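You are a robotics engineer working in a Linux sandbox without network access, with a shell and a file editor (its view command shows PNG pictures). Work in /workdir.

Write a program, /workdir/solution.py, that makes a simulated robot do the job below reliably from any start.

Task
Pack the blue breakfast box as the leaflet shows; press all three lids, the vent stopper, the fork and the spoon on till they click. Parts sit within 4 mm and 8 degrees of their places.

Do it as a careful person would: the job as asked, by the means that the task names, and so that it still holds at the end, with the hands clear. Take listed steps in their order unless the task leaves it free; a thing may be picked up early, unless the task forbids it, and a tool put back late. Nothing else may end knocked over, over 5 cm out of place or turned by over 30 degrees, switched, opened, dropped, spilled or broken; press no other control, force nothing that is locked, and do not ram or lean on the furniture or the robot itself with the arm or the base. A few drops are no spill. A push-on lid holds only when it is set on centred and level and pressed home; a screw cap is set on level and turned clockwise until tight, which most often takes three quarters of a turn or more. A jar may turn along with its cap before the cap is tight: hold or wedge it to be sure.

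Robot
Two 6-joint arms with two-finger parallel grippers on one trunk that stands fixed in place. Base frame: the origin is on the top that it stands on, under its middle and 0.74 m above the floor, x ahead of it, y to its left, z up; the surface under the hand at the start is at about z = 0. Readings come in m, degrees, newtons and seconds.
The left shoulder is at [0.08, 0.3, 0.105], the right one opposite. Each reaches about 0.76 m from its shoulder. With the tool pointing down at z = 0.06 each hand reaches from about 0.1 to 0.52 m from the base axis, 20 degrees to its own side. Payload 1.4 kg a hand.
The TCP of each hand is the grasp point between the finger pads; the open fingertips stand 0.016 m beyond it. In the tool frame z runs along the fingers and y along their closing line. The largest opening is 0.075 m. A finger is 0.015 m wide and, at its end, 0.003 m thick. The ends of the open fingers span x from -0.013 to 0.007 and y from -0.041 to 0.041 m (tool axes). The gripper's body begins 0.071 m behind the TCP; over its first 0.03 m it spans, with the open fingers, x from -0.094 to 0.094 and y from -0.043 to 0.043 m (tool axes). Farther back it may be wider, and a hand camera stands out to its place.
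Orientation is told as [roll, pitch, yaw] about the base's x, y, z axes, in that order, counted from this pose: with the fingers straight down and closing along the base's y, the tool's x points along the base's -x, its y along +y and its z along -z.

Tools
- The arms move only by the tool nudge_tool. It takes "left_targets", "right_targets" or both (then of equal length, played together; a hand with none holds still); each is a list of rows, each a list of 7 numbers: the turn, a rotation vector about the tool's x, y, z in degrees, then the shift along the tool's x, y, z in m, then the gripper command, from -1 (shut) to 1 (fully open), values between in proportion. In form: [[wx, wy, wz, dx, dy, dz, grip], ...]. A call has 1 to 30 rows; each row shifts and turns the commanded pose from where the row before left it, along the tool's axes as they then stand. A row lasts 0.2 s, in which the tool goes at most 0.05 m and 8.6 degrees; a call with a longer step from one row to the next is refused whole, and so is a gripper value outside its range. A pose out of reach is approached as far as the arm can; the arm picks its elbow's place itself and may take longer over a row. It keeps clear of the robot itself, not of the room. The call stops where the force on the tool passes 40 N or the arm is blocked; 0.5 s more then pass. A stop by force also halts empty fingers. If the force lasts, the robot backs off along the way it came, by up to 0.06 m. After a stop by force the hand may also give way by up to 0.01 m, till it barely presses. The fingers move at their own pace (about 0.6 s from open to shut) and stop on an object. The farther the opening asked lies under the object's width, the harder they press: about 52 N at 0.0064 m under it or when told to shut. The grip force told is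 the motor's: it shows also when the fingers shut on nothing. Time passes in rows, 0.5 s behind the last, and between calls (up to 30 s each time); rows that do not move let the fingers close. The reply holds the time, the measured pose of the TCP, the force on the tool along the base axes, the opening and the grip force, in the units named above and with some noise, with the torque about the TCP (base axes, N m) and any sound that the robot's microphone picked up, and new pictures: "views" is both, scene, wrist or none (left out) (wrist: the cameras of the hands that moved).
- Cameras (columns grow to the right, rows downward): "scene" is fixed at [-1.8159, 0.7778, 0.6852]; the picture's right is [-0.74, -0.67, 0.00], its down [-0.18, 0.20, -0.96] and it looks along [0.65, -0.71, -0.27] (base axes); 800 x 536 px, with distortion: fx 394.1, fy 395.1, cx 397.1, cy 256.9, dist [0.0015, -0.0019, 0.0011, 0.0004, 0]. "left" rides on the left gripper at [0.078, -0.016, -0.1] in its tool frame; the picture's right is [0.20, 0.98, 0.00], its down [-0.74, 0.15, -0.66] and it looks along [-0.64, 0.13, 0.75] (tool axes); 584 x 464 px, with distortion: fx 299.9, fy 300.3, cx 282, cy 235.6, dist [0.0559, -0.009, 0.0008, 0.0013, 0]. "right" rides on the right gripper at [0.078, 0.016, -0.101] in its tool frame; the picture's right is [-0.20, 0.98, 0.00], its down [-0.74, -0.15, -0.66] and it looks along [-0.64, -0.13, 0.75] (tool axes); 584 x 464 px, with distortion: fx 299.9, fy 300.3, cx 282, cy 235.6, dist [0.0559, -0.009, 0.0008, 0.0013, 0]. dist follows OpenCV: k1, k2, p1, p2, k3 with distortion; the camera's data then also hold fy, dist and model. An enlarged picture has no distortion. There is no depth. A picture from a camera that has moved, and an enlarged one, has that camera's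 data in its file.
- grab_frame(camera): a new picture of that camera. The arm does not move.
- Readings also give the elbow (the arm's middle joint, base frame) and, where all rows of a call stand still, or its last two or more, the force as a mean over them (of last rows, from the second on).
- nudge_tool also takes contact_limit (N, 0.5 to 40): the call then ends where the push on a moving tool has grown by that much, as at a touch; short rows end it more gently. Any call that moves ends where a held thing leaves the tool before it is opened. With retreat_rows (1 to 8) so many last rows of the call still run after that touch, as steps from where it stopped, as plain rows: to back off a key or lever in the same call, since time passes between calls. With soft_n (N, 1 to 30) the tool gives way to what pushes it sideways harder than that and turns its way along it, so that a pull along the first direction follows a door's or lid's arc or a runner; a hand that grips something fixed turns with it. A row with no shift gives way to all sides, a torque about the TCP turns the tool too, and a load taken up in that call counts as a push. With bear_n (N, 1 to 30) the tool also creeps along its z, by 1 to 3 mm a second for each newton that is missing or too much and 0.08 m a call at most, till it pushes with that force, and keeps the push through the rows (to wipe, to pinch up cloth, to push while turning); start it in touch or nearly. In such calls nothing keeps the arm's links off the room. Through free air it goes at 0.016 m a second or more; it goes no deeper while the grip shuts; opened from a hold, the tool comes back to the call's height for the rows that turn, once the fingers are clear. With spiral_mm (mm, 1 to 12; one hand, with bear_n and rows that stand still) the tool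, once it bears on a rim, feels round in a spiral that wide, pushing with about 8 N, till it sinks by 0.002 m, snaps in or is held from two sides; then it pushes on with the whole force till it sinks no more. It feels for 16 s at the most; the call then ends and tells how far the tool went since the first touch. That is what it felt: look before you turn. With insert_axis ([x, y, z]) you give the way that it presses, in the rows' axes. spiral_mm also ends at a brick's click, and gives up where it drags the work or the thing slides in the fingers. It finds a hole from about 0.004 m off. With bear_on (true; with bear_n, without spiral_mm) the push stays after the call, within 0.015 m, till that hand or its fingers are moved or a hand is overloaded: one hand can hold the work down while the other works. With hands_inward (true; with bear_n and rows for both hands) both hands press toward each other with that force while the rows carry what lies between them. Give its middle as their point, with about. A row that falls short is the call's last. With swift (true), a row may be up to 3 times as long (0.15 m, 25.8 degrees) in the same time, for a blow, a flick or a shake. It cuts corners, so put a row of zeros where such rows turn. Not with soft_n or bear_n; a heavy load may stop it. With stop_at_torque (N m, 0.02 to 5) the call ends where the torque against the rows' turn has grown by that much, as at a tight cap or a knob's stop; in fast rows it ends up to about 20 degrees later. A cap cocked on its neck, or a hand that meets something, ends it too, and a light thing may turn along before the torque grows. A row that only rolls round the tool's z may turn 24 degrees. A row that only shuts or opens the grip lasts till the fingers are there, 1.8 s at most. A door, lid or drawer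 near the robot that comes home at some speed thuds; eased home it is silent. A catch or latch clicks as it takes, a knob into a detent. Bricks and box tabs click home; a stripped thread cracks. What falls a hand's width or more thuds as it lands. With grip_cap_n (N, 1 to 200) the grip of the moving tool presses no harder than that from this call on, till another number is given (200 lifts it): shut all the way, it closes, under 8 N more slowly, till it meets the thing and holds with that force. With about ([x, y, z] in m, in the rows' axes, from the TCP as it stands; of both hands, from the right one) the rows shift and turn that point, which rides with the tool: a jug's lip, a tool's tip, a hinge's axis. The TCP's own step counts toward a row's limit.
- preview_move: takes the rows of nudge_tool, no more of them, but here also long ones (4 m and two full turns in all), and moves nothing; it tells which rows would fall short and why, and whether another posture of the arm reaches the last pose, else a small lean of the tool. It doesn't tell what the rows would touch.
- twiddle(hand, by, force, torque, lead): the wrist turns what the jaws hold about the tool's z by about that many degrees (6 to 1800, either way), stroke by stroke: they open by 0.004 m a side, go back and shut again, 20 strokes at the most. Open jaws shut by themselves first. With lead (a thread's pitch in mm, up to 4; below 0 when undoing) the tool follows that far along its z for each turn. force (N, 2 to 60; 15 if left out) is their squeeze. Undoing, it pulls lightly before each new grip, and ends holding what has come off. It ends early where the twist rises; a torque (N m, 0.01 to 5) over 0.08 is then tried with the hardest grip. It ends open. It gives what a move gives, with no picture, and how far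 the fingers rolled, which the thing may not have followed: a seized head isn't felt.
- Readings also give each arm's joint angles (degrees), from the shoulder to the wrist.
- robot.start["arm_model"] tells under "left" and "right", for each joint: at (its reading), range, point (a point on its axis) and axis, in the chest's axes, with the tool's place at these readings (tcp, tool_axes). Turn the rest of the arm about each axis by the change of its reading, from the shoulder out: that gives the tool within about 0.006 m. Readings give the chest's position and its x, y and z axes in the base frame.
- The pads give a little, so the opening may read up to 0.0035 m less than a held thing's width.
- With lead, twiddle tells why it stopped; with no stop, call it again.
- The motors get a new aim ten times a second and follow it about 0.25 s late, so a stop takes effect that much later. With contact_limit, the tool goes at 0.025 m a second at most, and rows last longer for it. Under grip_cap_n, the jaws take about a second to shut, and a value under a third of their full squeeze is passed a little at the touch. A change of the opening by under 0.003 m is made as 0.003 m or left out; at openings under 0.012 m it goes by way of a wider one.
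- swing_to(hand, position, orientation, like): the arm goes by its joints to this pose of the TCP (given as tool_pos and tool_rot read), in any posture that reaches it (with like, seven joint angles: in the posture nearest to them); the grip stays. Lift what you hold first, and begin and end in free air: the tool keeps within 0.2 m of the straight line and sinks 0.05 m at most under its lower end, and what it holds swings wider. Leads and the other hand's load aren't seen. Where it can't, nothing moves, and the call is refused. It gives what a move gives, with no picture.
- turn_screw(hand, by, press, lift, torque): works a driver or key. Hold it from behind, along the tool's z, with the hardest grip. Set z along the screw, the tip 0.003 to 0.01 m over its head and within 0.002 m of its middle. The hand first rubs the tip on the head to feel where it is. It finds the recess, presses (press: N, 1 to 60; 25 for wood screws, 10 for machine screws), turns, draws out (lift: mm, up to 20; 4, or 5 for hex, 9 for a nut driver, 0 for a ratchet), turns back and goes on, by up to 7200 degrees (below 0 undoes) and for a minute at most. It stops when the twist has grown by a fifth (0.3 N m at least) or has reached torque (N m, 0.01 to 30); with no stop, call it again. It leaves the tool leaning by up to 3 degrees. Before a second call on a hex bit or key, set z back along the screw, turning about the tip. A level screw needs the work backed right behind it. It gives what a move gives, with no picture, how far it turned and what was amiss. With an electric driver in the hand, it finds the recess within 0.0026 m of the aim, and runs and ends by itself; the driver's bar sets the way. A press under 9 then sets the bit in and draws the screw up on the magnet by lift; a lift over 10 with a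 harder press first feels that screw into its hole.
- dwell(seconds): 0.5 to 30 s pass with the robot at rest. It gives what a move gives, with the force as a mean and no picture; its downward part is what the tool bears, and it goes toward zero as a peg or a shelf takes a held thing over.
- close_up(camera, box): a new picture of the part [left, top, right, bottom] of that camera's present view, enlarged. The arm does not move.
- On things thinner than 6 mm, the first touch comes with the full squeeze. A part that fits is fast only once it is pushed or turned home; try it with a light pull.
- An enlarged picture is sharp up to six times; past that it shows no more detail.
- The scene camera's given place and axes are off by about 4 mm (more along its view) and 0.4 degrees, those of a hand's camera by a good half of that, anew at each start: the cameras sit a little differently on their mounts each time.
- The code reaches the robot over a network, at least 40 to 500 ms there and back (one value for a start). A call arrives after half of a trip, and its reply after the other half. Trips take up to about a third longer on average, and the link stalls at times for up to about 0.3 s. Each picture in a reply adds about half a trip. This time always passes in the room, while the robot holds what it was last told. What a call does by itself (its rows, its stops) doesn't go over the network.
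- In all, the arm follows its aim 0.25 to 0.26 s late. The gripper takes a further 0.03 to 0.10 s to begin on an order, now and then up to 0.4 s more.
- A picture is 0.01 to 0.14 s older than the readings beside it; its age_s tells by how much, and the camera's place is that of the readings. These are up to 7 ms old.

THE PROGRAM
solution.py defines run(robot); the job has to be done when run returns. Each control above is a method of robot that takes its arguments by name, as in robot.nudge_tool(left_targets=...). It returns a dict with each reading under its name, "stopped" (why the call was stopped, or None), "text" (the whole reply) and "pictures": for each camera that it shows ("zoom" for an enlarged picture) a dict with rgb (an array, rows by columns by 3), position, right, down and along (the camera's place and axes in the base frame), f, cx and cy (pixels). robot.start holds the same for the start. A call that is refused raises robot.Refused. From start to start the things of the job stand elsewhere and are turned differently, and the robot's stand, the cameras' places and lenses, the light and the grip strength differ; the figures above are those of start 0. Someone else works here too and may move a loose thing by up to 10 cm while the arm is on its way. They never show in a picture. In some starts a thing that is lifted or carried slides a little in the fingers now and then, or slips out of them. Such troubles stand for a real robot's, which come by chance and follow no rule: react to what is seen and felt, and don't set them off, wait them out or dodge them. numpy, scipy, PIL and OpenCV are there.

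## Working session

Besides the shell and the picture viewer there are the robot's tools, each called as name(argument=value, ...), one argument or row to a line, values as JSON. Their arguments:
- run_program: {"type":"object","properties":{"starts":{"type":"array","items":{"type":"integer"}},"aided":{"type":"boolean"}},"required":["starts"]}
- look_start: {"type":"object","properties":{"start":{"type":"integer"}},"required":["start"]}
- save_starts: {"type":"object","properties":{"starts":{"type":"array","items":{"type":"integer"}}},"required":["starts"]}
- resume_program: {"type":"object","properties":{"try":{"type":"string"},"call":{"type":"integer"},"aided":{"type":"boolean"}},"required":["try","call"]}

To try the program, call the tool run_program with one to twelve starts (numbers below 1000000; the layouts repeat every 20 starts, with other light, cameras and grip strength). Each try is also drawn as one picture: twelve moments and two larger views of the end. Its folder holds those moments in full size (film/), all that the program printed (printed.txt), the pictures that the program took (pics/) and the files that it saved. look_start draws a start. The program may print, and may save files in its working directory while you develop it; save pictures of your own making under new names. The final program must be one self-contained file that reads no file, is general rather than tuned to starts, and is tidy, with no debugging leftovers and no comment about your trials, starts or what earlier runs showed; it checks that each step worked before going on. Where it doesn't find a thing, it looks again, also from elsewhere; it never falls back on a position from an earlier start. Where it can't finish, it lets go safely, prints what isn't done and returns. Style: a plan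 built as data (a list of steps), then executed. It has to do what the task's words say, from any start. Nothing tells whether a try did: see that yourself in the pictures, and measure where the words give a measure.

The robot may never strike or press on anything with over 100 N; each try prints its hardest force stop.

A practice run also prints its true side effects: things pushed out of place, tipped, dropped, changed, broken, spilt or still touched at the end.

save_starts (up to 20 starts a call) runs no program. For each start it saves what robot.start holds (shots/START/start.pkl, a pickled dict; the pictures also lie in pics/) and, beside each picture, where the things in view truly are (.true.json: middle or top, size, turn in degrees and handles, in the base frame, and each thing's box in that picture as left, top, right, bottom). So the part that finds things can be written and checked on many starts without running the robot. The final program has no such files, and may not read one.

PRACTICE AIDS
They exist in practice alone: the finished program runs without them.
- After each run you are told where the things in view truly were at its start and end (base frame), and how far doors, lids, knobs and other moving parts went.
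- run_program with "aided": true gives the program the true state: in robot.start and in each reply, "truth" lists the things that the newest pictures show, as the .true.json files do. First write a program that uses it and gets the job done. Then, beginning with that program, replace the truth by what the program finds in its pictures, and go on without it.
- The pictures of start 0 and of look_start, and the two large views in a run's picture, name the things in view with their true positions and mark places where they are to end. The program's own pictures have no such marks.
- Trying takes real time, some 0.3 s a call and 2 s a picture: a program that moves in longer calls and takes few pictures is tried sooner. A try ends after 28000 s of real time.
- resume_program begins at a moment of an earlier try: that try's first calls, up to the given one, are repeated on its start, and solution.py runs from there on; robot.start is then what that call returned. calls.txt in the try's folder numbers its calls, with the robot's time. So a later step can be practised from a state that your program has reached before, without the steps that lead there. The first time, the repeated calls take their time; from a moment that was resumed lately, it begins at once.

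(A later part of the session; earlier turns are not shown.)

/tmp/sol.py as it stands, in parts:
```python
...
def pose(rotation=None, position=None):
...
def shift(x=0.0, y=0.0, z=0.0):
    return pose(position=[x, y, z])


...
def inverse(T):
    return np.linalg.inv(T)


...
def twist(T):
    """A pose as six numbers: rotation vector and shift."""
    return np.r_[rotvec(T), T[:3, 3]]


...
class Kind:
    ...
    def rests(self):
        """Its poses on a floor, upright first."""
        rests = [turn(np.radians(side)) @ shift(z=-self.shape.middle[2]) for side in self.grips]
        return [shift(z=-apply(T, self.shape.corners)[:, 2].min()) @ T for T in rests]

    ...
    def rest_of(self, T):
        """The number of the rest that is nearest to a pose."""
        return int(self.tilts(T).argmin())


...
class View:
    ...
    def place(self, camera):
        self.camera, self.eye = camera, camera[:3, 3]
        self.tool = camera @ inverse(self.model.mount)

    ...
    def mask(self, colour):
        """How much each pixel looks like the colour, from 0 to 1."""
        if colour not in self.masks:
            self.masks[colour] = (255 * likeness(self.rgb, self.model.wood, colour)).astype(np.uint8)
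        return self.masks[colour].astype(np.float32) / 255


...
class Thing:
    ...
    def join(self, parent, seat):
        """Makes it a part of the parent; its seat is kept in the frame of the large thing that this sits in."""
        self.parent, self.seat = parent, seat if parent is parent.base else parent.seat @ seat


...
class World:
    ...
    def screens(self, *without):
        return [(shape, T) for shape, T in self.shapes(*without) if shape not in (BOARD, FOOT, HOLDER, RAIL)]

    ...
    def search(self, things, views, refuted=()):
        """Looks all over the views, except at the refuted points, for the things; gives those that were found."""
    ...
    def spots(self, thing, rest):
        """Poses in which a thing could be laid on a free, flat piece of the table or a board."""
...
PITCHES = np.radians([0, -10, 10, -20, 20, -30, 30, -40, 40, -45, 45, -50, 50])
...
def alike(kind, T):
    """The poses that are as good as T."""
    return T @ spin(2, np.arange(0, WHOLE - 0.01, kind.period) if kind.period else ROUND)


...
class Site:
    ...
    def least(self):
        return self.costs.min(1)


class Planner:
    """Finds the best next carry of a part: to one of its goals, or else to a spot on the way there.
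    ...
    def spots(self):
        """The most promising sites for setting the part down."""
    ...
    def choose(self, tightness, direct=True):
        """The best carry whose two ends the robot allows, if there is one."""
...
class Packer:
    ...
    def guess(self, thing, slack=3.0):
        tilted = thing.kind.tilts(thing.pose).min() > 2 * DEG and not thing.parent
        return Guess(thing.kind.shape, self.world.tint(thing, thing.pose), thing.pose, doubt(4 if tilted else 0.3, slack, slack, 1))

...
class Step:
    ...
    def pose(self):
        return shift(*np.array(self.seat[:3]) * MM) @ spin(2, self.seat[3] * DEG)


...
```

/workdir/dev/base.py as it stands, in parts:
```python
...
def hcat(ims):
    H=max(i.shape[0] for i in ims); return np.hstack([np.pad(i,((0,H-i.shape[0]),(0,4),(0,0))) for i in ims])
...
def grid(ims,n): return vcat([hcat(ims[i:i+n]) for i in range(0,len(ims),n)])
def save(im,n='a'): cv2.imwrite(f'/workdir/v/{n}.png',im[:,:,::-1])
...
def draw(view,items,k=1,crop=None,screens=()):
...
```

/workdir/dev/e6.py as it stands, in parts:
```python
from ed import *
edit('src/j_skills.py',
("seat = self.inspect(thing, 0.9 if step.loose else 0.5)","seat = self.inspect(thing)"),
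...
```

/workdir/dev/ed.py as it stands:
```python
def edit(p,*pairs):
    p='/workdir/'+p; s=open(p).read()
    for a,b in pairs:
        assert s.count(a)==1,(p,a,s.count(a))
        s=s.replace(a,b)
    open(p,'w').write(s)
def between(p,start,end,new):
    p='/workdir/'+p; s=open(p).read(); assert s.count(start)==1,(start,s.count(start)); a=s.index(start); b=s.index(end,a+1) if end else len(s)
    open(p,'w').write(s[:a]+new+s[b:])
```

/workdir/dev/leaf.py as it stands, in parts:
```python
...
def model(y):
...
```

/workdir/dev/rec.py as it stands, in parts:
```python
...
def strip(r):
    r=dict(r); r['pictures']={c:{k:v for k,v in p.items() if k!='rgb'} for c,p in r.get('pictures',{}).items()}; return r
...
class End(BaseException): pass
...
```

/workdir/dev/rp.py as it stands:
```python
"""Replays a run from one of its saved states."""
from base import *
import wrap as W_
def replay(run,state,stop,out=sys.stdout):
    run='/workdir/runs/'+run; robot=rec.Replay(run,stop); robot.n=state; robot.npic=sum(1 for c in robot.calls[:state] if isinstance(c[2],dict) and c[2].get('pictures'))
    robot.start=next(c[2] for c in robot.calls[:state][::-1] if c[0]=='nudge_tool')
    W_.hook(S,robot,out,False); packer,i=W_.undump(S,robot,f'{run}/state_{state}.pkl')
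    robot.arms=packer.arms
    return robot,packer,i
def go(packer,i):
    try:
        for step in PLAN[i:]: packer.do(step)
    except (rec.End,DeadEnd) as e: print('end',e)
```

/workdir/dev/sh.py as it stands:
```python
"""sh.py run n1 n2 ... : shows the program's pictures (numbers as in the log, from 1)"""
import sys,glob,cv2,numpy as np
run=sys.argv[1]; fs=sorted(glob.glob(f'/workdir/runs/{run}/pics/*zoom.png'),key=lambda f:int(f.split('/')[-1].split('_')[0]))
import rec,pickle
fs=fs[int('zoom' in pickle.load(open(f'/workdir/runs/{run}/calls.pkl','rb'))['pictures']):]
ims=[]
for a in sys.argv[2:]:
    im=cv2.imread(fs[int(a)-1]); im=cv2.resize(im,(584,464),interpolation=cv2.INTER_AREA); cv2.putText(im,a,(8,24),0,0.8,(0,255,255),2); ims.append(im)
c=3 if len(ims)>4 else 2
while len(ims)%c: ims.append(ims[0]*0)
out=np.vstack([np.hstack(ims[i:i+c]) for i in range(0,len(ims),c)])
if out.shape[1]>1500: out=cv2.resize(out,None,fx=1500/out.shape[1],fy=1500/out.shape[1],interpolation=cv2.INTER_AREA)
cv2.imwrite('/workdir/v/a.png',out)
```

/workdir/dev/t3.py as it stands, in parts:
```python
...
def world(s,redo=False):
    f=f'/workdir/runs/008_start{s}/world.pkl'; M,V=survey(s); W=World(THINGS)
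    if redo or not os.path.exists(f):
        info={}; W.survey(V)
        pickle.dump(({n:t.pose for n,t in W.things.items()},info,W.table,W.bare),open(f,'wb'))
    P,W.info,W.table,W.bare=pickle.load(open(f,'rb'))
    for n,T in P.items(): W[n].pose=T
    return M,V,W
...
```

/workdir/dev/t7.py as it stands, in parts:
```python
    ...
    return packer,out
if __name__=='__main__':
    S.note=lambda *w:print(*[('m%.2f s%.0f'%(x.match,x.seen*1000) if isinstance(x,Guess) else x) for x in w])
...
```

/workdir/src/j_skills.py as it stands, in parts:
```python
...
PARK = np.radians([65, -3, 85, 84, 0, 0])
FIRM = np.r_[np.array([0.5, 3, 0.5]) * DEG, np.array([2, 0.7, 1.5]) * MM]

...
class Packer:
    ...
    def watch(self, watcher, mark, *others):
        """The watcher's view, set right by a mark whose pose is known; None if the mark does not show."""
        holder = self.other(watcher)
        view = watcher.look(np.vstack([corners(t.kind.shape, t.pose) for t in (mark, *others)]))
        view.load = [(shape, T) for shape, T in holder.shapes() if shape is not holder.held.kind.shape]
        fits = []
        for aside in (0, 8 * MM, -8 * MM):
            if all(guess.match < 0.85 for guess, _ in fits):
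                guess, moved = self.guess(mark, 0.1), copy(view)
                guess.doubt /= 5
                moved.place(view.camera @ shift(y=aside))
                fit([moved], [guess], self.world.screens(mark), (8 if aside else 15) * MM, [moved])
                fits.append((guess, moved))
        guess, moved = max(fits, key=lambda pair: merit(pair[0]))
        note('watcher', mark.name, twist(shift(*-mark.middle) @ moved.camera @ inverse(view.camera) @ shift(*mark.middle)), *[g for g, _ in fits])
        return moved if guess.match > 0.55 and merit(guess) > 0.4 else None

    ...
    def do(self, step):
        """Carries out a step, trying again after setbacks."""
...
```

View /workdir/v/a.png

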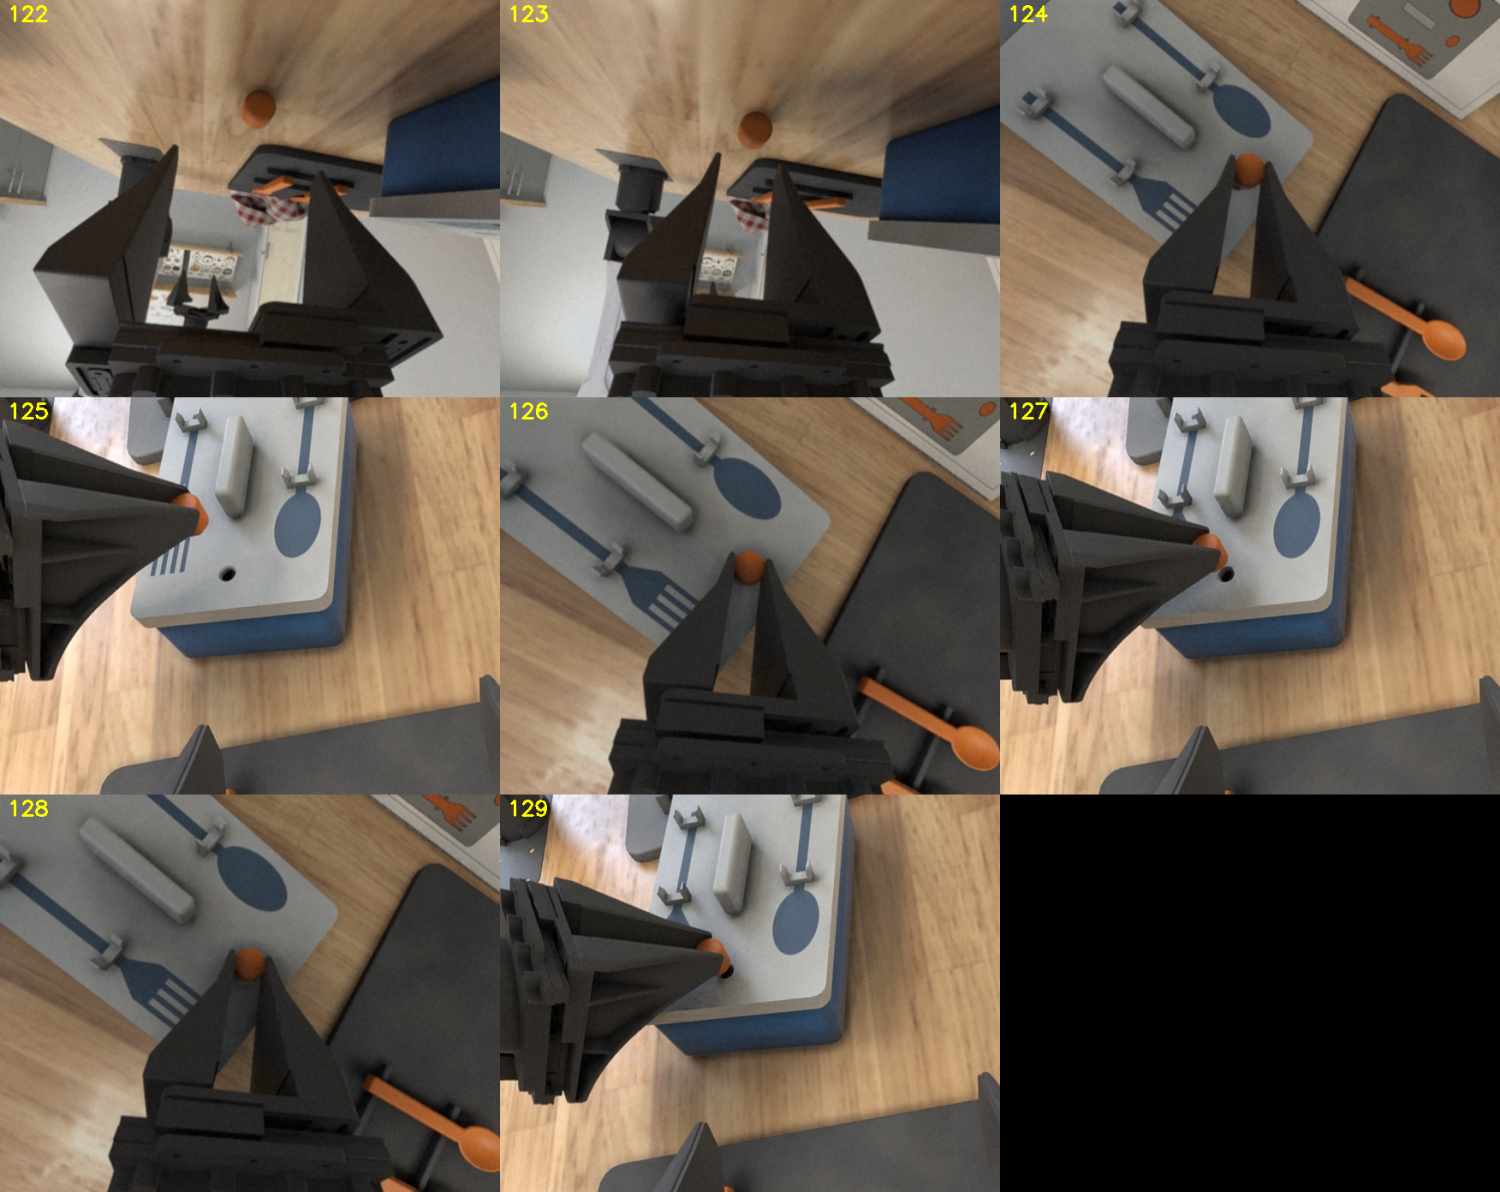

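```bash
cd /workdir; ls runs/078_start135 | grep state; ./py - <<'EOF'
from rp import *
robot,packer,i=replay('078_start135',379,449,open('/dev/null','w'))
keep=[]
w0=S.Packer.watch
def watch(self,watcher,mark,*others):
    look=watcher.look; got=[]
    def lk(p=None):
        v=look(p); got.append(v); return v
    watcher.look=lk
    r=w0(self,watcher,mark,*others); del watcher.look
    keep.append((got[0],r,mark.pose.copy(),self.world.screens(mark),self.guess(mark,0.1)))
    return r
S.Packer.watch=watch
go(packer,i)
ims=[]
for v,r,T,scr,g in keep[:2]:
    ims.append(draw(v,[(BOX_LID,T),(BOX,packer.world['box'].pose)],1.3))
    m=copy(v); g.doubt/=5; fit([m],[g],scr,15*MM,[m]); print(g.match, np.degrees(v.q), v.eye)
    ims.append(draw(m,[(BOX_LID,T),(BOX,packer.world['box'].pose)],1.3))
save(grid(ims,2))
EOF
```

```text
state_105.pkl
state_138.pkl
state_171.pkl
state_231.pkl
state_266.pkl
state_297.pkl
state_330.pkl
state_333.pkl
state_335.pkl
state_337.pkl
state_34.pkl
state_379.pkl
state_71.pkl
end 
0.6374396700485686 [ -9.7  23.4  93.9  81.6 -58.9  71.8] [ 0.4 -0.2  0.3]
0.5426612197873636 [ -9.7  23.4  93.8  81.6 -58.9  71.8] [ 0.4 -0.2  0.3]
```

View /workdir/v/a.png

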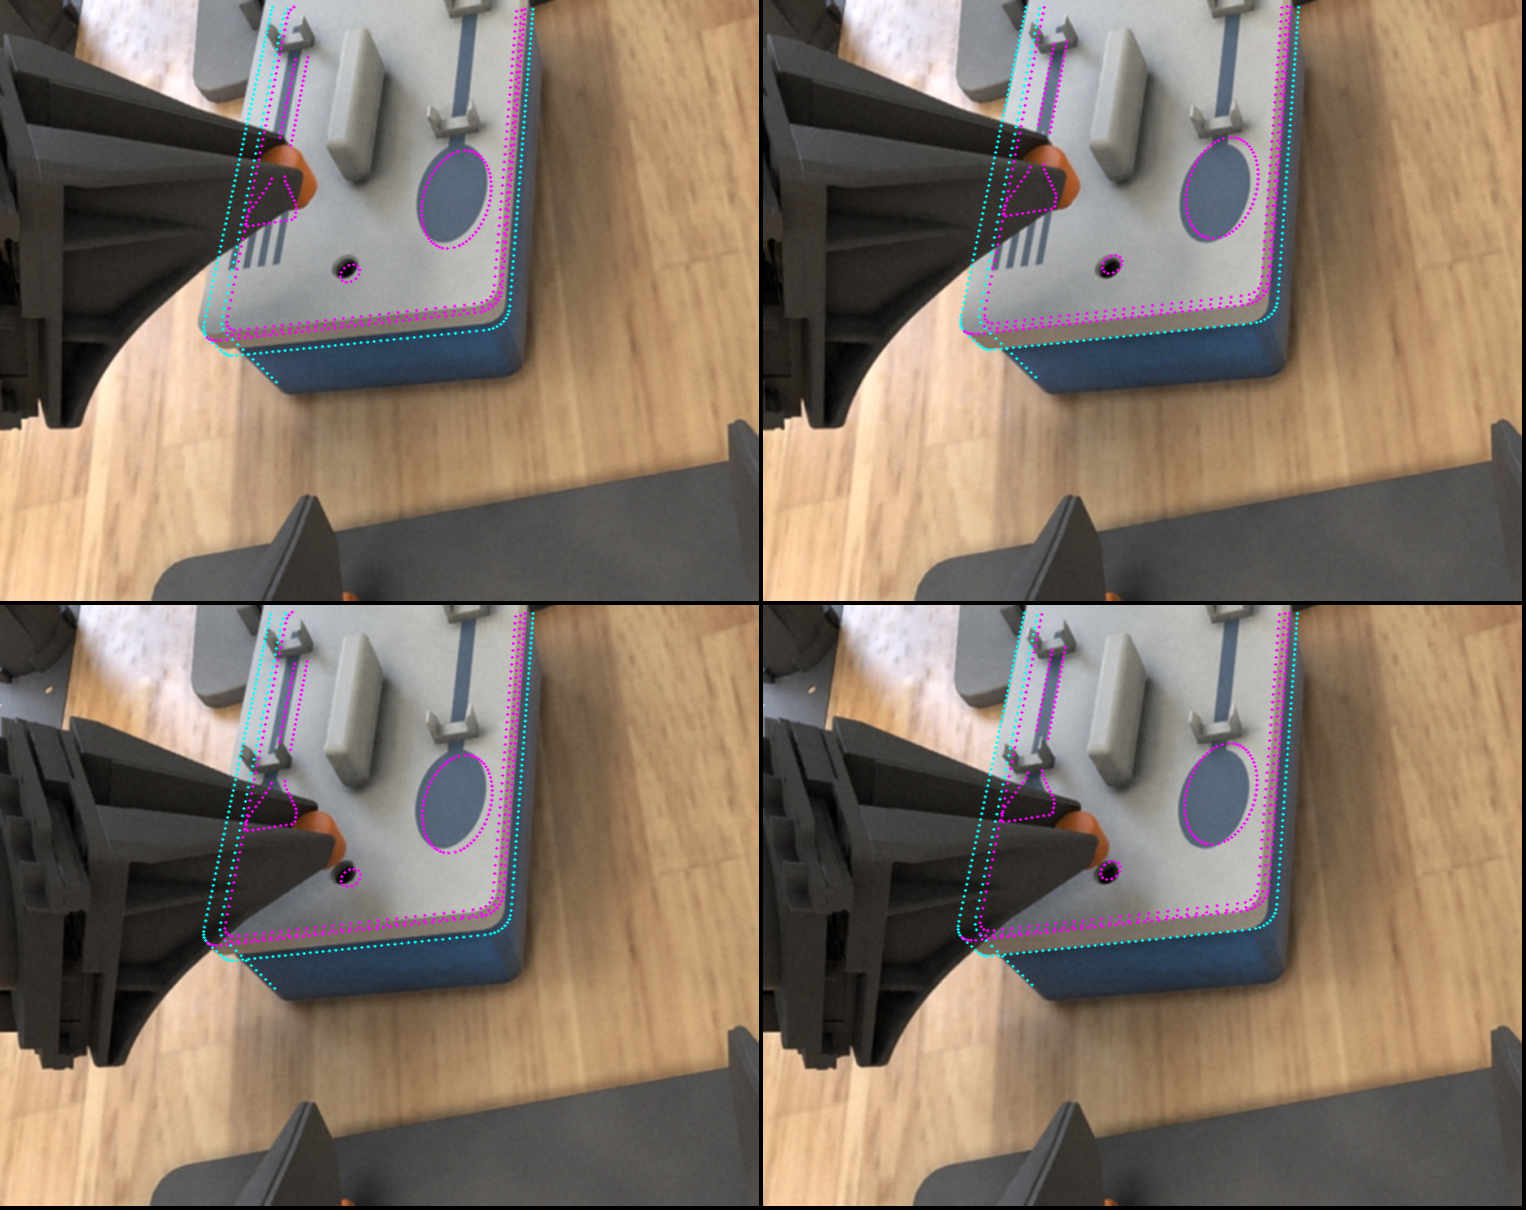

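```bash
cd /workdir; ./py - <<'EOF'
from rp import *
robot,packer,i=replay('078_start135',379,449,open('/dev/null','w'))
keep=[]
w0=S.Packer.watch
def watch(self,watcher,mark,*others):
    look=watcher.look; got=[]
    def lk(p=None):
        v=look(p); got.append(v); return v
    watcher.look=lk
    r=w0(self,watcher,mark,*others); del watcher.look
    keep.append((got[0],r,mark.pose.copy(),self.world.screens(mark),self.guess(mark,0.1)))
    return r
S.Packer.watch=watch
go(packer,i)
ims=[]
for v,r,T,scr,g0 in keep[:3]:
    for reach in (3,5,8):
        m=copy(v); g=copy(g0); g.doubt=g0.doubt/5; fit([m],[g],scr,reach*MM,[m]); print(reach,g.match, twist(shift(*-g.middle)@m.camera@inverse(v.camera)@shift(*g.middle))/U6)
v=keep[0][0]
save(hcat([v.rgb,np.dstack([(v.mask('pale')*255).astype(np.uint8)]*3)]))
print(v.model.wood)
for p in ((410,120),(410,200),(300,280),(330,120),(395,150),(280,257)):
    c=v.rgb[p[1],p[0]]; r,g,b=np.log((c+4.)/(v.model.wood+4)); print(p,c,'warm %.2f light %.2f'%(r-b,g))
EOF
```

```text
end 
3 0.8311145937767178 [-0.3 -0.6 -0.2  1.4 -2.1 -2.1]
5 0.632706181651668 [-0.4 -0.2 -0.1 -3.7  4.  -9.3]
8 0.6288719779170651 [-0.4 -0.2 -0.1 -3.7  4.  -9.3]
3 0.5221765281221535 [-0.2 -0.1  0.   2.4 -3.  -0.3]
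5 0.5424476985867329 [-0.2 -0.2 -0.1 -2.9  4.7 -9.2]
8 0.5435192850677678 [-0.2 -0.2 -0.1 -2.9  4.7 -9.2]
3 0.43709362562467036 [-0.2 -0.   0.  -0.3 -5.2  2.9]
5 0.5466852433916236 [-0.2 -0.1 -0.  -2.7  4.8 -9.3]
8 0.5489792126471417 [-0.2 -0.1 -0.  -2.8  4.8 -9.4]
[205. 166. 126.]
(410, 120) [80 77 78] warm -0.45 light -0.74
(410, 200) [82 69 53] warm -0.06 light -0.85
(300, 280) [47 66 87] warm -1.05 light -0.89
(330, 120) [168 167 164] warm -0.45 light 0.01
(395, 150) [88 91 98] warm -0.58 light -0.58
(280, 257) [109 105 101] warm -0.40 light -0.44
```

View /workdir/v/a.png

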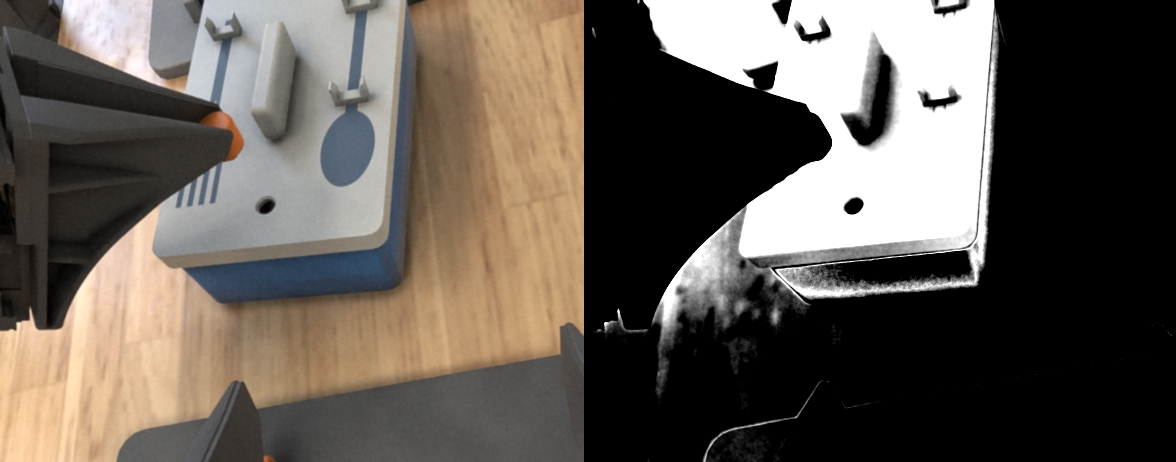

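```bash
cd /workdir; cat > dev/wt.py <<'EOF'
from rp import *
def collect(run,state,stop):
    robot,packer,i=replay(run,state,stop,open('/dev/null','w'))
    keep=[]
    w0=S.Packer.watch
    def watch(self,watcher,mark,*others):
        look=watcher.look; got=[]
        def lk(p=None):
            v=look(p); got.append(v); return v
        watcher.look=lk
        r=w0(self,watcher,mark,*others); del watcher.look
        keep.append((got[0],r,mark.pose.copy(),self.world.screens(mark),self.guess(mark,0.1)))
        return r
    S.Packer.watch=watch
    go(packer,i); S.Packer.watch=w0
    return keep
if __name__=='__main__':
    keep=collect('078_start135',379,500)
    for v,r,T,scr,g0 in keep:
        out=[]; t=time.time()
        for x,y in product((0,3,-3),repeat=2):
            m=copy(v); m.place(v.camera@shift(x*MM,y*MM)); g=copy(g0); g.doubt=g0.doubt/5; fit([m],[g],scr,3*MM,[m]); out.append((g.match,twist(shift(*-g.middle)@m.camera@inverse(v.camera)@shift(*g.middle))/U6))
        print(' '.join('%.2f'%o[0] for o in out),max(out,key=lambda o:o[0])[1],'%.1fs'%(time.time()-t))
EOF
./py wt.py; cat runs/07[58]_*/log.txt | grep ' watcher ' | awk '{best=0; for(i=1;i<=NF;i++) if($i ~ /^m[01]\./){v=substr($i,2)+0; if(v>best)best=v}; k=$3 ($4=="lid"?"lid":""); b=int(best*10)/10; h[k" "b]++} END{for(x in h) print x,h[x]}' | sort
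```

```text
end 
0.83 0.83 0.32 0.83 0.83 0.44 0.49 0.50 0.32 [-0.3 -0.6 -0.2  1.4 -2.1 -2.1] 0.4s
0.52 0.74 0.32 0.74 0.74 0.47 0.43 0.43 0.32 [-0.3 -0.3 -0.1  2.1 -1.3 -2.4] 0.4s
0.44 0.75 0.32 0.75 0.75 0.48 0.44 0.43 0.32 [-0.2 -0.4 -0.1  2.4 -1.4 -2.2] 0.3s
0.61 0.61 0.33 0.61 0.61 0.61 0.37 0.37 0.29 [-0.1 -0.3  0.1  1.7 -0.4 -1.5] 0.3s
0.63 0.63 0.40 0.63 0.63 0.40 0.38 0.37 0.28 [-0.1 -0.2 -0.2  0.7 -2.3 -1.9] 0.3s
0.58 0.70 0.29 0.70 0.70 0.44 0.39 0.39 0.30 [-0.1 -0.3 -0.   2.3 -1.6 -2. ] 0.3s
0.63 0.63 0.35 0.63 0.63 0.63 0.38 0.38 0.28 [-0.1 -0.2  0.1  2.3 -0.4 -1.6] 0.3s
0.72 0.72 0.30 0.72 0.72 0.43 0.43 0.43 0.30 [-0.1 -0.2 -0.1  1.9 -1.5 -1.9] 0.3s
0.63 0.63 0.37 0.63 0.63 0.42 0.36 0.36 0.29 [-0.1 -0.2 -0.3  1.1 -1.9 -2.2] 0.3s
box 0.3 1
box 0.4 1
box 0.5 15
box 0.6 29
box 0.7 82
box 0.8 141
box 0.9 188
box 1 127
boxlid 0 9
boxlid 0.4 4
boxlid 0.5 5
boxlid 0.6 8
boxlid 0.7 15
boxlid 0.8 116
boxlid 0.9 151
boxlid 1 4
```

```bash
cd /workdir; ./py - <<'EOF'
from ed import *
edit('src/j_skills.py',("""        for aside in (0, 8 * MM, -8 * MM):
            if all(guess.match < 0.85 for guess, _ in fits):
                guess, moved = self.guess(mark, 0.1), copy(view)
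                guess.doubt /= 5
                moved.place(view.camera @ shift(y=aside))
                fit([moved], [guess], self.world.screens(mark), (8 if aside else 15) * MM, [moved])
""","""        for x, y, reach in TRIALS:
            if all(guess.match < 0.85 for guess, _ in fits):
                guess, moved = self.guess(mark, 0.1), copy(view)
                guess.doubt /= 5
                moved.place(view.camera @ shift(x * MM, y * MM))
                fit([moved], [guess], self.world.screens(mark), reach * MM, [moved])
"""),("FIRM = np.r_[","TRIALS = [(0, 0, 15), (0, 8, 8), (0, -8, 8), *product((0, 3, -3), (0, 3, -3), [3])]\nFIRM = np.r_["))
EOF
cat > dev/wt2.py <<'EOF'
from rp import *
import io,re
for run in sys.argv[1:]:
    states=sorted(int(f.split('_')[-1][:-4]) for f in glob.glob('/workdir/runs/%s/state_*.pkl'%run))
    old={l.split()[0]:l.strip() for l in open('/workdir/runs/%s/log.txt'%run) if ' watcher ' in l}
    for a,b in zip(states,states[1:]+[9999]):
        out=io.StringIO()
        try:
            S2=None
            robot,packer,i=replay(run,a,b,out)
            try: packer.do(PLAN[i])
            except (rec.End,DeadEnd): pass
        except Exception as e: print('err',repr(e))
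        for l in out.getvalue().splitlines():
            if ' watcher ' in l and l.split()[0] in old:
                o=old[l.split()[0]]; f=lambda s:np.array(re.search(r'\[(.*?)\]',s)[1].split(),float); m=lambda s:max(map(float,re.findall(r' m([\d.]+)',s)))
                if np.abs(f(o)-f(l))[3:].max()>1: print(run,l.split()[0],f(o),m(o),'->',f(l),m(l))
EOF
(timeout 560 ./py wt2.py 078_start200 078_start202 078_start206 > /tmp/a.txt 2>&1 &  timeout 560 ./py wt2.py 078_start201 078_start205 078_start209 > /tmp/b.txt 2>&1; wait); cat /tmp/a.txt /tmp/b.txt | cut -c1-200
```

```text
078_start200 #173/55 [ 0.   0.1 -0.3  0.8  0.5 -3.6] 0.73 -> [-0.   0.  -0.2  1.3  1.2 -2.2] 0.73
078_start200 #437/117 [-0.1  0.4 -0.2 -1.9  7.2  0.4] 0.78 -> [ 0.4 -0.2  0.1 -0.5  1.7 -1.9] 0.84
078_start200 #440/118 [ 0.2  0.2 -0.2 -0.6  6.6 -0.7] 0.91 -> [ 0.2  0.1 -0.4  0.3  4.5 -1. ] 0.96
078_start200 #469/125 [-0.   0.1 -0.  -0.7  6.5 -1.4] 0.97 -> [-0.   0.  -0.  -1.4  5.9 -0.1] 0.97
078_start200 #525/139 [-1.5 -1.1  1.1  0.7  4.8 -1.7] 0.64 -> [ 0.2 -0.1 -0.1  1.4  0.5 -0.8] 0.75
078_start200 #529/141 [-1.5 -1.6  0.9  0.2  5.1 -1.6] 0.6 -> [ 0.1 -0.3 -0.1  0.9  0.7 -0.8] 0.74
078_start200 #534/143 [-1.6 -1.7  0.9  0.   4.7 -2.3] 0.59 -> [-0.  -0.4 -0.1  1.   0.4 -1.2] 0.74
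078_start202 #127/44 [-0.  -0.5  0.3  3.1  1.1 -1.6] 0.82 -> [-0.3 -0.5 -0.4  1.2 -2.  -1.2] 0.84
078_start202 #131/46 [ 0.2 -0.5 -0.2  1.8  0.  -1. ] 0.79 -> [-0.1 -0.6 -0.6  0.2 -3.  -0.6] 0.77
078_start202 #188/62 [-0.1 -0.6 -0.5  2.9 -2.  -1.2] 0.86 -> [-0.5 -0.7 -1.1  0.7 -5.9  0.6] 0.85
078_start202 #344/93 [-0.1 -0.2 -0.7  0.9 -1.6 -3.3] 0.8 -> [-0.3 -0.4 -0.5  1.3 -0.1 -2.9] 0.82
078_start202 #391/111 [-0.8  0.5 -0.4 -2.2 10.   5.2] 0.82 -> [ 0.3 -0.4 -0.  -1.5  2.4  1.4] 0.87
078_start202 #395/113 [-0.8  0.6 -0.4 -1.8  9.4  4.7] 0.83 -> [ 0.2 -0.3 -0.1 -1.1  1.9  0.8] 0.85
078_start202 #435/123 [ 0.1  0.8 -0.1 -0.3 -1.  -5.3] 1.0 -> [ 0.2  0.8 -0.1 -0.3  0.4 -5.4] 1.0
078_start202 #462/130 [ 0.3  0.6 -0.3 -0.9  0.9 -3.6] 0.99 -> [ 0.3  0.6 -0.2 -0.9  2.  -3.9] 1.0
078_start206 #90/35 [-0.5  0.5 -0.3 -0.2 -1.1 -5. ] 1.0 -> [-0.5  0.5 -0.2 -1.3 -0.6 -5.1] 1.0
078_start206 #94/37 [-0.4  0.6 -0.3 -0.5 -1.9 -4.8] 1.0 -> [-0.4  0.6 -0.2 -2.3 -1.3 -4.8] 1.0
078_start206 #99/39 [-0.2  0.3 -0.2 -1.4 -3.5 -4.4] 0.97 -> [-0.2  0.3 -0.2 -2.6 -2.4 -4.7] 0.97
078_start206 #153/54 [-0.3  0.4  0.3  3.3 -4.5 -0.6] 0.67 -> [-0.3  0.4  0.   2.5 -2.6 -1.1] 0.82
078_start206 #162/58 [ 0.2  0.1  0.   2.5 -1.4 -1.7] 0.69 -> [ 0.3  0.1 -0.  -1.1  4.7 -4.4] 0.76
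078_start206 #224/74 [-0.1  0.1 -0.  -1.3 -2.6 -1.2] 0.98 -> [-0.1  0.1  0.  -1.3 -2.4 -0.1] 0.98
078_start206 #229/76 [-0.1  0.2  0.1 -0.8 -2.7 -1.1] 0.97 -> [-0.1  0.1  0.2 -0.8 -2.4  0. ] 0.97
078_start206 #327/99 [-0.3 -0.  -0.1 -0.1 -2.9 -2.9] 0.99 -> [-0.3 -0.1 -0.1  1.7 -2.5 -2.5] 0.99
078_start206 #331/101 [-0.3 -0.  -0.1  0.8 -2.2 -3.5] 0.99 -> [-0.3 -0.1 -0.2  2.6 -1.8 -3.1] 0.99
078_start206 #336/103 [-0.5 -0.1 -0.   0.8 -1.9 -3.3] 0.99 -> [-0.5 -0.2 -0.1  2.6 -1.5 -2.7] 0.99
078_start206 #415/127 [-0.5  0.2 -0.1 -0.5 -1.4 -3.1] 0.92 -> [-0.4  0.2 -0.1 -0.2 -1.1 -2. ] 0.92
078_start206 #419/129 [-0.5  0.  -0.3 -1.1 -2.2 -3.7] 0.92 -> [-0.5  0.  -0.3 -0.6 -1.9 -2.5] 0.92
078_start206 #424/131 [-0.5  0.1 -0.4 -1.4 -2.9 -3.8] 0.89 -> [-0.5 -0.1 -0.4 -0.7 -2.6 -2.6] 0.89
078_start201 #140/51 [-0.2 -0.  -0.1  1.3 -3.9 -1.8] 0.76 -> [-0.2  0.  -0.2  2.4 -2.4 -2.5] 0.76
078_start201 #388/100 [-0.3  0.5  0.1 -1.5 -1.7 -3.4] 0.71 -> [-0.3  0.4  0.1 -1.3 -2.6 -2.3] 0.82
078_start201 #423/109 [ 0.4  0.2  0.3 -1.3 -4.5 -1. ] 0.75 -> [-0.4  0.2 -0.  -1.  -4.2  0.1] 0.86
078_start201 #428/111 [ 0.4  0.2  0.2 -0.5 -3.  -0.8] 0.76 -> [ 0.   0.1  0.   0.6 -1.4 -0.9] 0.85
078_start201 #513/134 [ 0.7  0.3 -0.1 -0.6  2.4 -4.9] 1.0 -> [ 0.7  0.3 -0.1  0.6  2.7 -4.2] 1.0
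078_start201 #520/138 [ 0.9  0.1  0.1 -1.4  4.8 -4.2] 0.81 -> [ 0.9 -0.   0.2 -0.3  5.3 -3.5] 0.81
078_start201 #525/140 [ 1.   0.  -0.  -1.1  5.  -4.8] 0.82 -> [ 1.  -0.1  0.  -0.   5.5 -4. ] 0.82
078_start209 #147/48 [ 0.2 -0.4 -0.   2.6  2.4 -0.3] 0.84 -> [-0.2 -0.2 -0.4  4.5 -0.3 -2.1] 0.87
078_start209 #285/77 [ 0.3  0.   0.2  2.1  1.8 -1.5] 0.91 -> [ 0.3  0.   0.3  3.5  2.  -1.6] 0.91
078_start209 #289/79 [ 0.3  0.1  0.2  1.1  2.9 -1.7] 0.91 -> [ 0.3  0.1  0.3  2.4  3.1 -1.7] 0.91
078_start209 #294/81 [ 0.3  0.   0.2  0.6  2.8 -1.9] 0.9 -> [ 0.3  0.   0.3  1.8  3.  -1.8] 0.9
078_start209 #338/90 [-0.2  0.2 -0.4 -0.7 -4.6 -0.8] 0.81 -> [-0.4 -0.5 -0.9 -1.  -6.  -0.1] 0.8
078_start209 #442/120 [-0.1  0.1  0.  -0.   2.5 -3.3] 0.84 -> [ 0.3  0.   0.3 -1.2  3.7 -1.9] 0.85
078_start209 #446/122 [-0.1  0.1 -0.3  1.   1.7 -3.2] 0.82 -> [ 0.3  0.   0.  -0.1  3.  -1.6] 0.84
078_start209 #451/124 [-0.1  0.1 -0.2  1.   1.4 -3.4] 0.83 -> [ 0.2 -0.  -0.   0.6  2.5 -1.8] 0.84
078_start209 #481/129 [ 0.8  0.3  0.  -3.6  2.3 -5.8] 0.96 -> [ 0.9  0.1  0.2 -2.5  3.1 -5.5] 0.96
078_start209 #485/131 [ 0.8  0.4 -0.1 -2.7  1.7 -5.5] 0.89 -> [ 0.8  0.2 -0.  -1.6  2.5 -5.3] 0.89
078_start209 #490/133 [ 0.7  0.4 -0.  -3.1  2.9 -5.6] 0.9 -> [ 0.8  0.3  0.1 -2.   3.8 -5.5] 0.9
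```

```bash
cd /workdir; ./lg 078_start200 440 520 | cut -c1-170 | head -90
```

```text
#440/118 watcher box [0.2 0.2 -0.2 -0.6 6.6 -0.7] m0.91 s228
 .441 r n11 [299.1 -28.7 125.2] F [-4 -6 -3] w11.2 g52 
#442/119 held box lid [-0.2 0.1 0 -0.1 -0.2 -0.2] m0.95 s544
#443/120 watcher box lid [-0.1 0.2 0.1 -0.3 1.7 -2.7] m0.83 s863 m0.76 s860 m0.41 s874
#443/120 held box lid [0 0 0 0 0 0.1] m0.88 s1406
#443/120 at est(0.4 1.8 97.3 0.5)
 .444 r n4 cont=15 [297.4 -27.4 110.6] F [2 2 -0] w11.2 g52 
 .445 r n1 cont=15 [296.2 -29.8 109.3] F [3 3 0] w11.2 g52 
#446/121 held box lid [-0.1 0 0 0 0 -0.1] m0.95 s544
#447/122 watcher box lid [0.2 0.2 -0.1 0.5 1.9 -2.3] m0.87 s870
#447/122 held box lid [0 0 0 0 0 0.1] m0.90 s1414
#447/122 at est(1.8 -1.6 80.8 0.1)
 .448 r n1 cont=15 [298.1 -28.6 108.2] F [-4 -5 -3] w11.2 g52 
 .449 r n1 cont=15 [297.6 -27.8 103.4] F [-3 -2 -3] w11.2 g52 
 .450 r n3 cont=15 [298.1 -29.3 94.5] F [1 2 6] w11.2 g53 
#451/123 held box lid [0.2 1.7 0 -0.1 -0.3 -0.3] m0.94 s543
#452/124 watcher box lid [0.1 0.8 -0.1 0.9 1.1 -3.3] m0.86 s876
#452/124 held box lid [0.1 0.1 0 -0.1 0 0] m0.89 s1419
#452/124 at est(0.7 0.1 67.1 -0.3)
#452/124 down 1.68 3.35 3.36
 .453 r n2 [299 -29.4 92.8] F [3 4 6] w11.2 g52 
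#453/124 press 10 [0.1 -0.2 -0.2 0.2 -0.9 1.7]
 .454 r n2 [298.8 -29.3 92.1] F [-2 -2 6] w11.2 g52 
#454/124 press 15 [-0.2 0 -0.2 0.2 -0.7 2.4]
 .455 r n2 [298.6 -29.2 91.7] F [3 4 14] w11.2 g52 
#455/124 press 20 [-0.2 0 -0.2 0.1 -0.5 2.8]
 .456 r n2 [298.4 -28.9 91.2] F [-1 -1 14] w11.2 g52 
#456/124 press 25 [-0.3 0 -0.2 -0.1 -0.2 3.3]
 .457 r n2 [297.9 -28.4 91.2] F [1 -1 18] w11.2 g52 
#457/124 press 30 [-0.3 0 -0.3 -0.5 0.3 3.4]
 .458 r n2 [297.8 -28.7 90.8] F [1 1 21] w11.2 g52 
#458/124 press 35 [-0.3 0 -0.3 -0.2 0.4 3.7]
 .459 r n2 [297.6 -29.9 88.9] F [-0 -0 24] w11.2 g52 
#459/124 press 40 [-0.5 0.2 -0.2 1.2 0.5 5.5]
 .460 r n2 [297 -30 88.4] F [2 2 28] w11.2 g52 
#460/124 press 45 [-0.6 0.4 -0.2 1.4 1.1 6]
 .461 r n2 [297.5 -30.5 86.4] F [0 -1 26] w11.2 g52 
#461/124 press 50 [-0.8 0.6 -0.1 2.1 0.6 7.9]
 .462 r n2 [296.5 -30.2 84.6] F [2 2 29] w11.2 g52 
#462/124 press 55 [-0.7 0.6 -0.2 2 1.6 9.7]
 .463 r n2 [296.2 -29.8 84.3] F [-0 -2 30] w11.2 g52 
#463/124 press 60 [-0.8 0.7 -0.3 1.7 2 10.1]
 .464 r n2 [296.5 -30 83.8] F [-0 -1 34] w11.2 g52 
#464/124 press 65 [-0.9 0.9 -0.2 1.9 1.7 10.5]
 .465 r n2 [298.1 -29.2 91 ] F [-0 -1 14] w11.2 g52 row 2 (right hand): passed its limit at 40 N (the readings are from af 
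 .466 r n2 [298.1 -29.1 91 ] F [-1 -1 16] w11.2 g52 
#466/124 pressed False [1.1 1.2 -0.1 0 0.3 0.2]
 .467 r n3 [297.9 -29.3 111.1] F [-4 -5 -4] w11.2 g52 
 .468 r n11 [227.6 -117.1 190.9] F [2 2 0] w11.2 g52 
#469/125 watcher box [0 0.1 0 -0.7 6.5 -1.4] m0.97 s190
 .470 r n11 [299.2 -28.1 111.5] F [-4 -4 -3] w11.2 g52 
#471/126 held box lid [-0.4 0.2 -0.2 -0.2 0.3 -0.3] m0.95 s542
#472/127 watcher box lid [0 0.1 0 -0.2 2.1 -2.8] m0.85 s879 m0.77 s876 m0.46 s882
#472/127 held box lid [0 0 0 0 0 0.1] m0.89 s1420
#472/127 at est(-5 -1.2 86.6 0.5)
 .473 r n1 cont=15 [299.2 -34.9 106.6] F [-0 1 -2] w11.2 g52 
 .474 r n1 cont=15 [300.2 -34.6 107.2] F [-1 -1 -2] w11.2 g52 
#475/128 held box lid [0 0 0 0 0 -0.1] m0.95 s542
#476/129 watcher box lid [0.2 0.2 -0.2 0.5 1.5 -2.8] m0.87 s874
#476/129 held box lid [0 0 0 0 0 0.1] m0.90 s1416
#476/129 at est(0 -0.6 81.8 0.1)
 .477 r n1 cont=15 [300.2 -34.2 105 ] F [3 4 1] w11.2 g52 
 .478 r n1 cont=15 [299.3 -35.5 101.8] F [3 3 -0] w11.2 g52 
 .479 r n3 cont=15 [299.3 -35 90.9] F [0 0 5] w11.2 g52 
#480/130 held box lid [0.1 -1.3 -0.1 0.1 -0.1 -0.1] m0.95 s543
#481/131 watcher box lid [-0.1 0.6 -0.1 0.2 2.2 -3.1] m0.88 s869
#481/131 held box lid [0 -0.2 0 0.1 0 0] m0.90 s1413
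#481/131 at est(0.8 -0.8 66 0.3)
#481/131 down 2 2.15 2.16
 .482 r n2 [298.6 -34.8 89.4] F [0 0 5] w11.2 g53 
#482/131 press 10 [-0.2 0.4 -0.1 0 0.7 1.5]
 .483 r n2 [298.2 -34.6 89.1] F [1 4 11] w11.2 g52 
#483/131 press 15 [-0.1 0.3 -0.2 -0.1 1.1 1.8]
 .484 r n2 [298.3 -34.7 88.5] F [-1 -1 12] w11.2 g52 
#484/131 press 20 [-0.3 0.5 -0.1 0.1 1 2.4]
 .485 r n2 [298.1 -34.5 87.3] F [2 2 14] w11.2 g52 {'heard': 'snap'}
#485/131 press 25 [-0.1 0.3 -0.2 0.1 1.2 3.6]
 .486 r n2 [298 -33.9 88.9] F [-3 -4 0] w11.2 g52 
#486/131 pressed True [0.2 -0.9 -0.6 0.4 2.1 -0.2]
 .487 r n1 [298 -33.7 88.9] F [-1 -2 0] w25.2 g0 
 .488 r n3 [299.6 -34.8 112.1] F [-2 -2 -2] w25.2 g0 
 .489 l n12 [168 532.3 218.2] F [-1 -3 -3] w75 g0 
 .490 r n10 [265.2 -26.4 192.5] F [0 0 -2] w75 g0 
#491/132 sight box lid [0 -0.4 -0.1 0.4 -1.3 0.5] m0.97 s882
#491/132 STEP stopper
#492/132 allows right [208.3 -360.9 104.3] None
 .493 r n20 [207.3 -360.8 104.8] F [2 -2 0] w75 g0 
#495/133 allows right [145.9 -206.8 103 ] None
#496/133 allows right [145.9 -206.8 103 ] None
 .497 r n27 [148.4 -206.1 105.4] F [-0 0 2] w75 g0 
```

```bash
cd /workdir; ./py - <<'EOF'
from rp import *
robot,packer,i=replay('078_start135',379,380,open('/dev/null','w'))
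W=packer.world; th=W['stopper']; K=th.kind
step=PLAN[i]; goals=alike(K,W['box lid'].pose@step.pose)
for name,T in (('over',shift(0.3575,0.29,0.01)@K.rests[2]),('over2',shift(0.25,-0.05,0.0)@K.rests[2]),('over3',shift(0.42,-0.2,0.01)@K.rests[2]),('side',shift(0.3575,0.29,0.01)@K.rests[1])):
    th.pose=T; t=time.time()
    P=Planner(W,packer.arms,th,goals,0.04)
    n=len(PITCHES)*2
    print(name,'start',np.isfinite(P.start.least).sum(1),[ (int(h//n),int(np.degrees(PITCHES[h%len(PITCHES)]).round()),h%n//len(PITCHES)) for h in np.flatnonzero(np.isfinite(P.start.least.min(0))) if abs(PITCHES[h%len(PITCHES)])>0.6 or h//n!=K.rest_of(T)])
    sp=P.spots(); print('  spots',[(K.rest_of(s.ways[0]),int(np.isfinite(s.least).sum())) for s in sp])
    c=P.choose(lambda a,T:0); print('  ',c and (c.cost,c.arm.hand,c.relay,K.rest_of(c.seat)),'%.1fs'%(time.time()-t))
EOF
```

```text
over start [22  0] [(1, -50, np.int64(0)), (1, 50, np.int64(1)), (2, -40, np.int64(0)), (2, 40, np.int64(0)), (2, -45, np.int64(0)), (2, -40, np.int64(1)), (2, 40, np.int64(1)), (2, -45, np.int64(1))]
  spots [(0, 40), (0, 42), (0, 47), (0, 37), (0, 40), (0, 40), (1, 20), (1, 24), (1, 29), (1, 18), (1, 17), (1, 12), (2, 22), (2, 28), (2, 22), (2, 22), (2, 24), (2, 32)]
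   (np.float64(26.14322367857182), 'left', True, 1) 37.5s
over2 start [14 12] [(2, -40, np.int64(0)), (2, 40, np.int64(0)), (2, -45, np.int64(0)), (2, -40, np.int64(1)), (2, 40, np.int64(1)), (2, -45, np.int64(1))]
  spots [(0, 47), (0, 40), (0, 42), (0, 40), (0, 40), (0, 42), (1, 29), (1, 24), (1, 5), (1, 20), (1, 24), (1, 19), (2, 38), (2, 32), (2, 34), (2, 32), (2, 36), (2, 34)]
   (np.float64(26.482154331992852), 'left', True, 1) 56.8s
over3 start [ 4 20] [(2, -40, np.int64(0)), (2, 40, np.int64(0)), (2, -45, np.int64(0)), (2, -40, np.int64(1)), (2, 40, np.int64(1)), (2, -45, np.int64(1))]
  spots [(0, 40), (0, 47), (0, 37), (0, 30), (0, 29), (0, 32), (1, 24), (1, 20), (1, 29), (1, 24), (1, 29), (1, 5), (2, 24), (2, 38), (2, 26), (2, 30), (2, 22), (2, 26)]
   (np.float64(28.27184638703709), 'right', True, 2) 38.7s
side start [12  0] [(1, -40, np.int64(0)), (1, -45, np.int64(0)), (2, 45, np.int64(0)), (2, 50, np.int64(0)), (2, 45, np.int64(1)), (2, 50, np.int64(1))]
  spots [(0, 27), (0, 35), (0, 25), (0, 28), (0, 25), (0, 42), (1, 19), (1, 18), (1, 20), (1, 24), (1, 19), (1, 20), (2, 22), (2, 28), (2, 22), (2, 24), (2, 22), (2, 22)]
   (np.float64(12.653269741697951), 'left', True, 1) 27.5s
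```

```bash
cd /workdir; cat dev/build.py; ./py - <<'EOF'
from rp import *
S.TRIALS[:]=S.TRIALS[:3]
import io
out=io.StringIO()
robot,packer,i=replay('078_start135',379,537,out)
p0=S.Packer.plan
def plan(self,thing,goals,rise,failed,direct=True):
    if robot.n>530:
        print(thing.pose.round(3),thing.kind.rest_of(thing.pose),thing.parent,len(failed))
        P=Planner(self.world,self.arms,thing,goals,rise)
        n=len(PITCHES)*2
        print('start',np.isfinite(P.start.least).sum(1),[ (int(h//n),int(np.degrees(PITCHES[h%len(PITCHES)]).round()),int(h%n//len(PITCHES))) for h in np.flatnonzero(np.isfinite(P.start.least.min(0)))])
        raise rec.End('x')
    return p0(self,thing,goals,rise,failed,direct)
S.Packer.plan=plan
go(packer,i)
print('\n'.join(l for l in out.getvalue().splitlines()[-20:] if l[0]=='#'))
EOF
./py sh.py 078_start135 147 148 149 152 153 154
```

```text
import glob
def source(): return ''.join(open(f).read() for f in sorted(glob.glob('/workdir/src/*.py')))
def load():
    import types,sys
    m=types.ModuleType('sol'); sys.modules['sol']=m; open('/tmp/sol.py','w').write(source()); exec(compile(source(),'/tmp/sol.py','exec'),m.__dict__); return m
[[ 1.  -0.1 -0.   0.4]
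 [-0.1 -1.  -0.   0.3]
 [-0.   0.  -1.   0. ]
 [ 0.   0.   0.   1. ]] 2 None 0
start [22  0] [(1, -50, 0), (1, 50, 1), (2, 0, 0), (2, -10, 0), (2, 10, 0), (2, -20, 0), (2, 20, 0), (2, -30, 0), (2, 30, 0), (2, -40, 0), (2, 40, 0), (2, -45, 0), (2, 0, 1), (2, -10, 1), (2, 10, 1), (2, -20, 1), (2, 20, 1), (2, -30, 1), (2, 30, 1), (2, -40, 1), (2, 40, 1), (2, -45, 1)]
end x
#512/141 carry stopper ('left', 7.2, 'relay', 45, 46)
#526/144 orient stopper 2.07e-05 m0.00 s277 90 m0.00 s308 180 m0.00 s381
#526/144 find stopper
#530/146 search stopper [357.5 290.3   7.8] 9.97 m0.98 s229
#530/146 found [357.5 290.3   7.8] 9.97
#536/149 orient stopper 4.05 m0.85 s280 90 m0.51 s305 180 m0.91 s384
```

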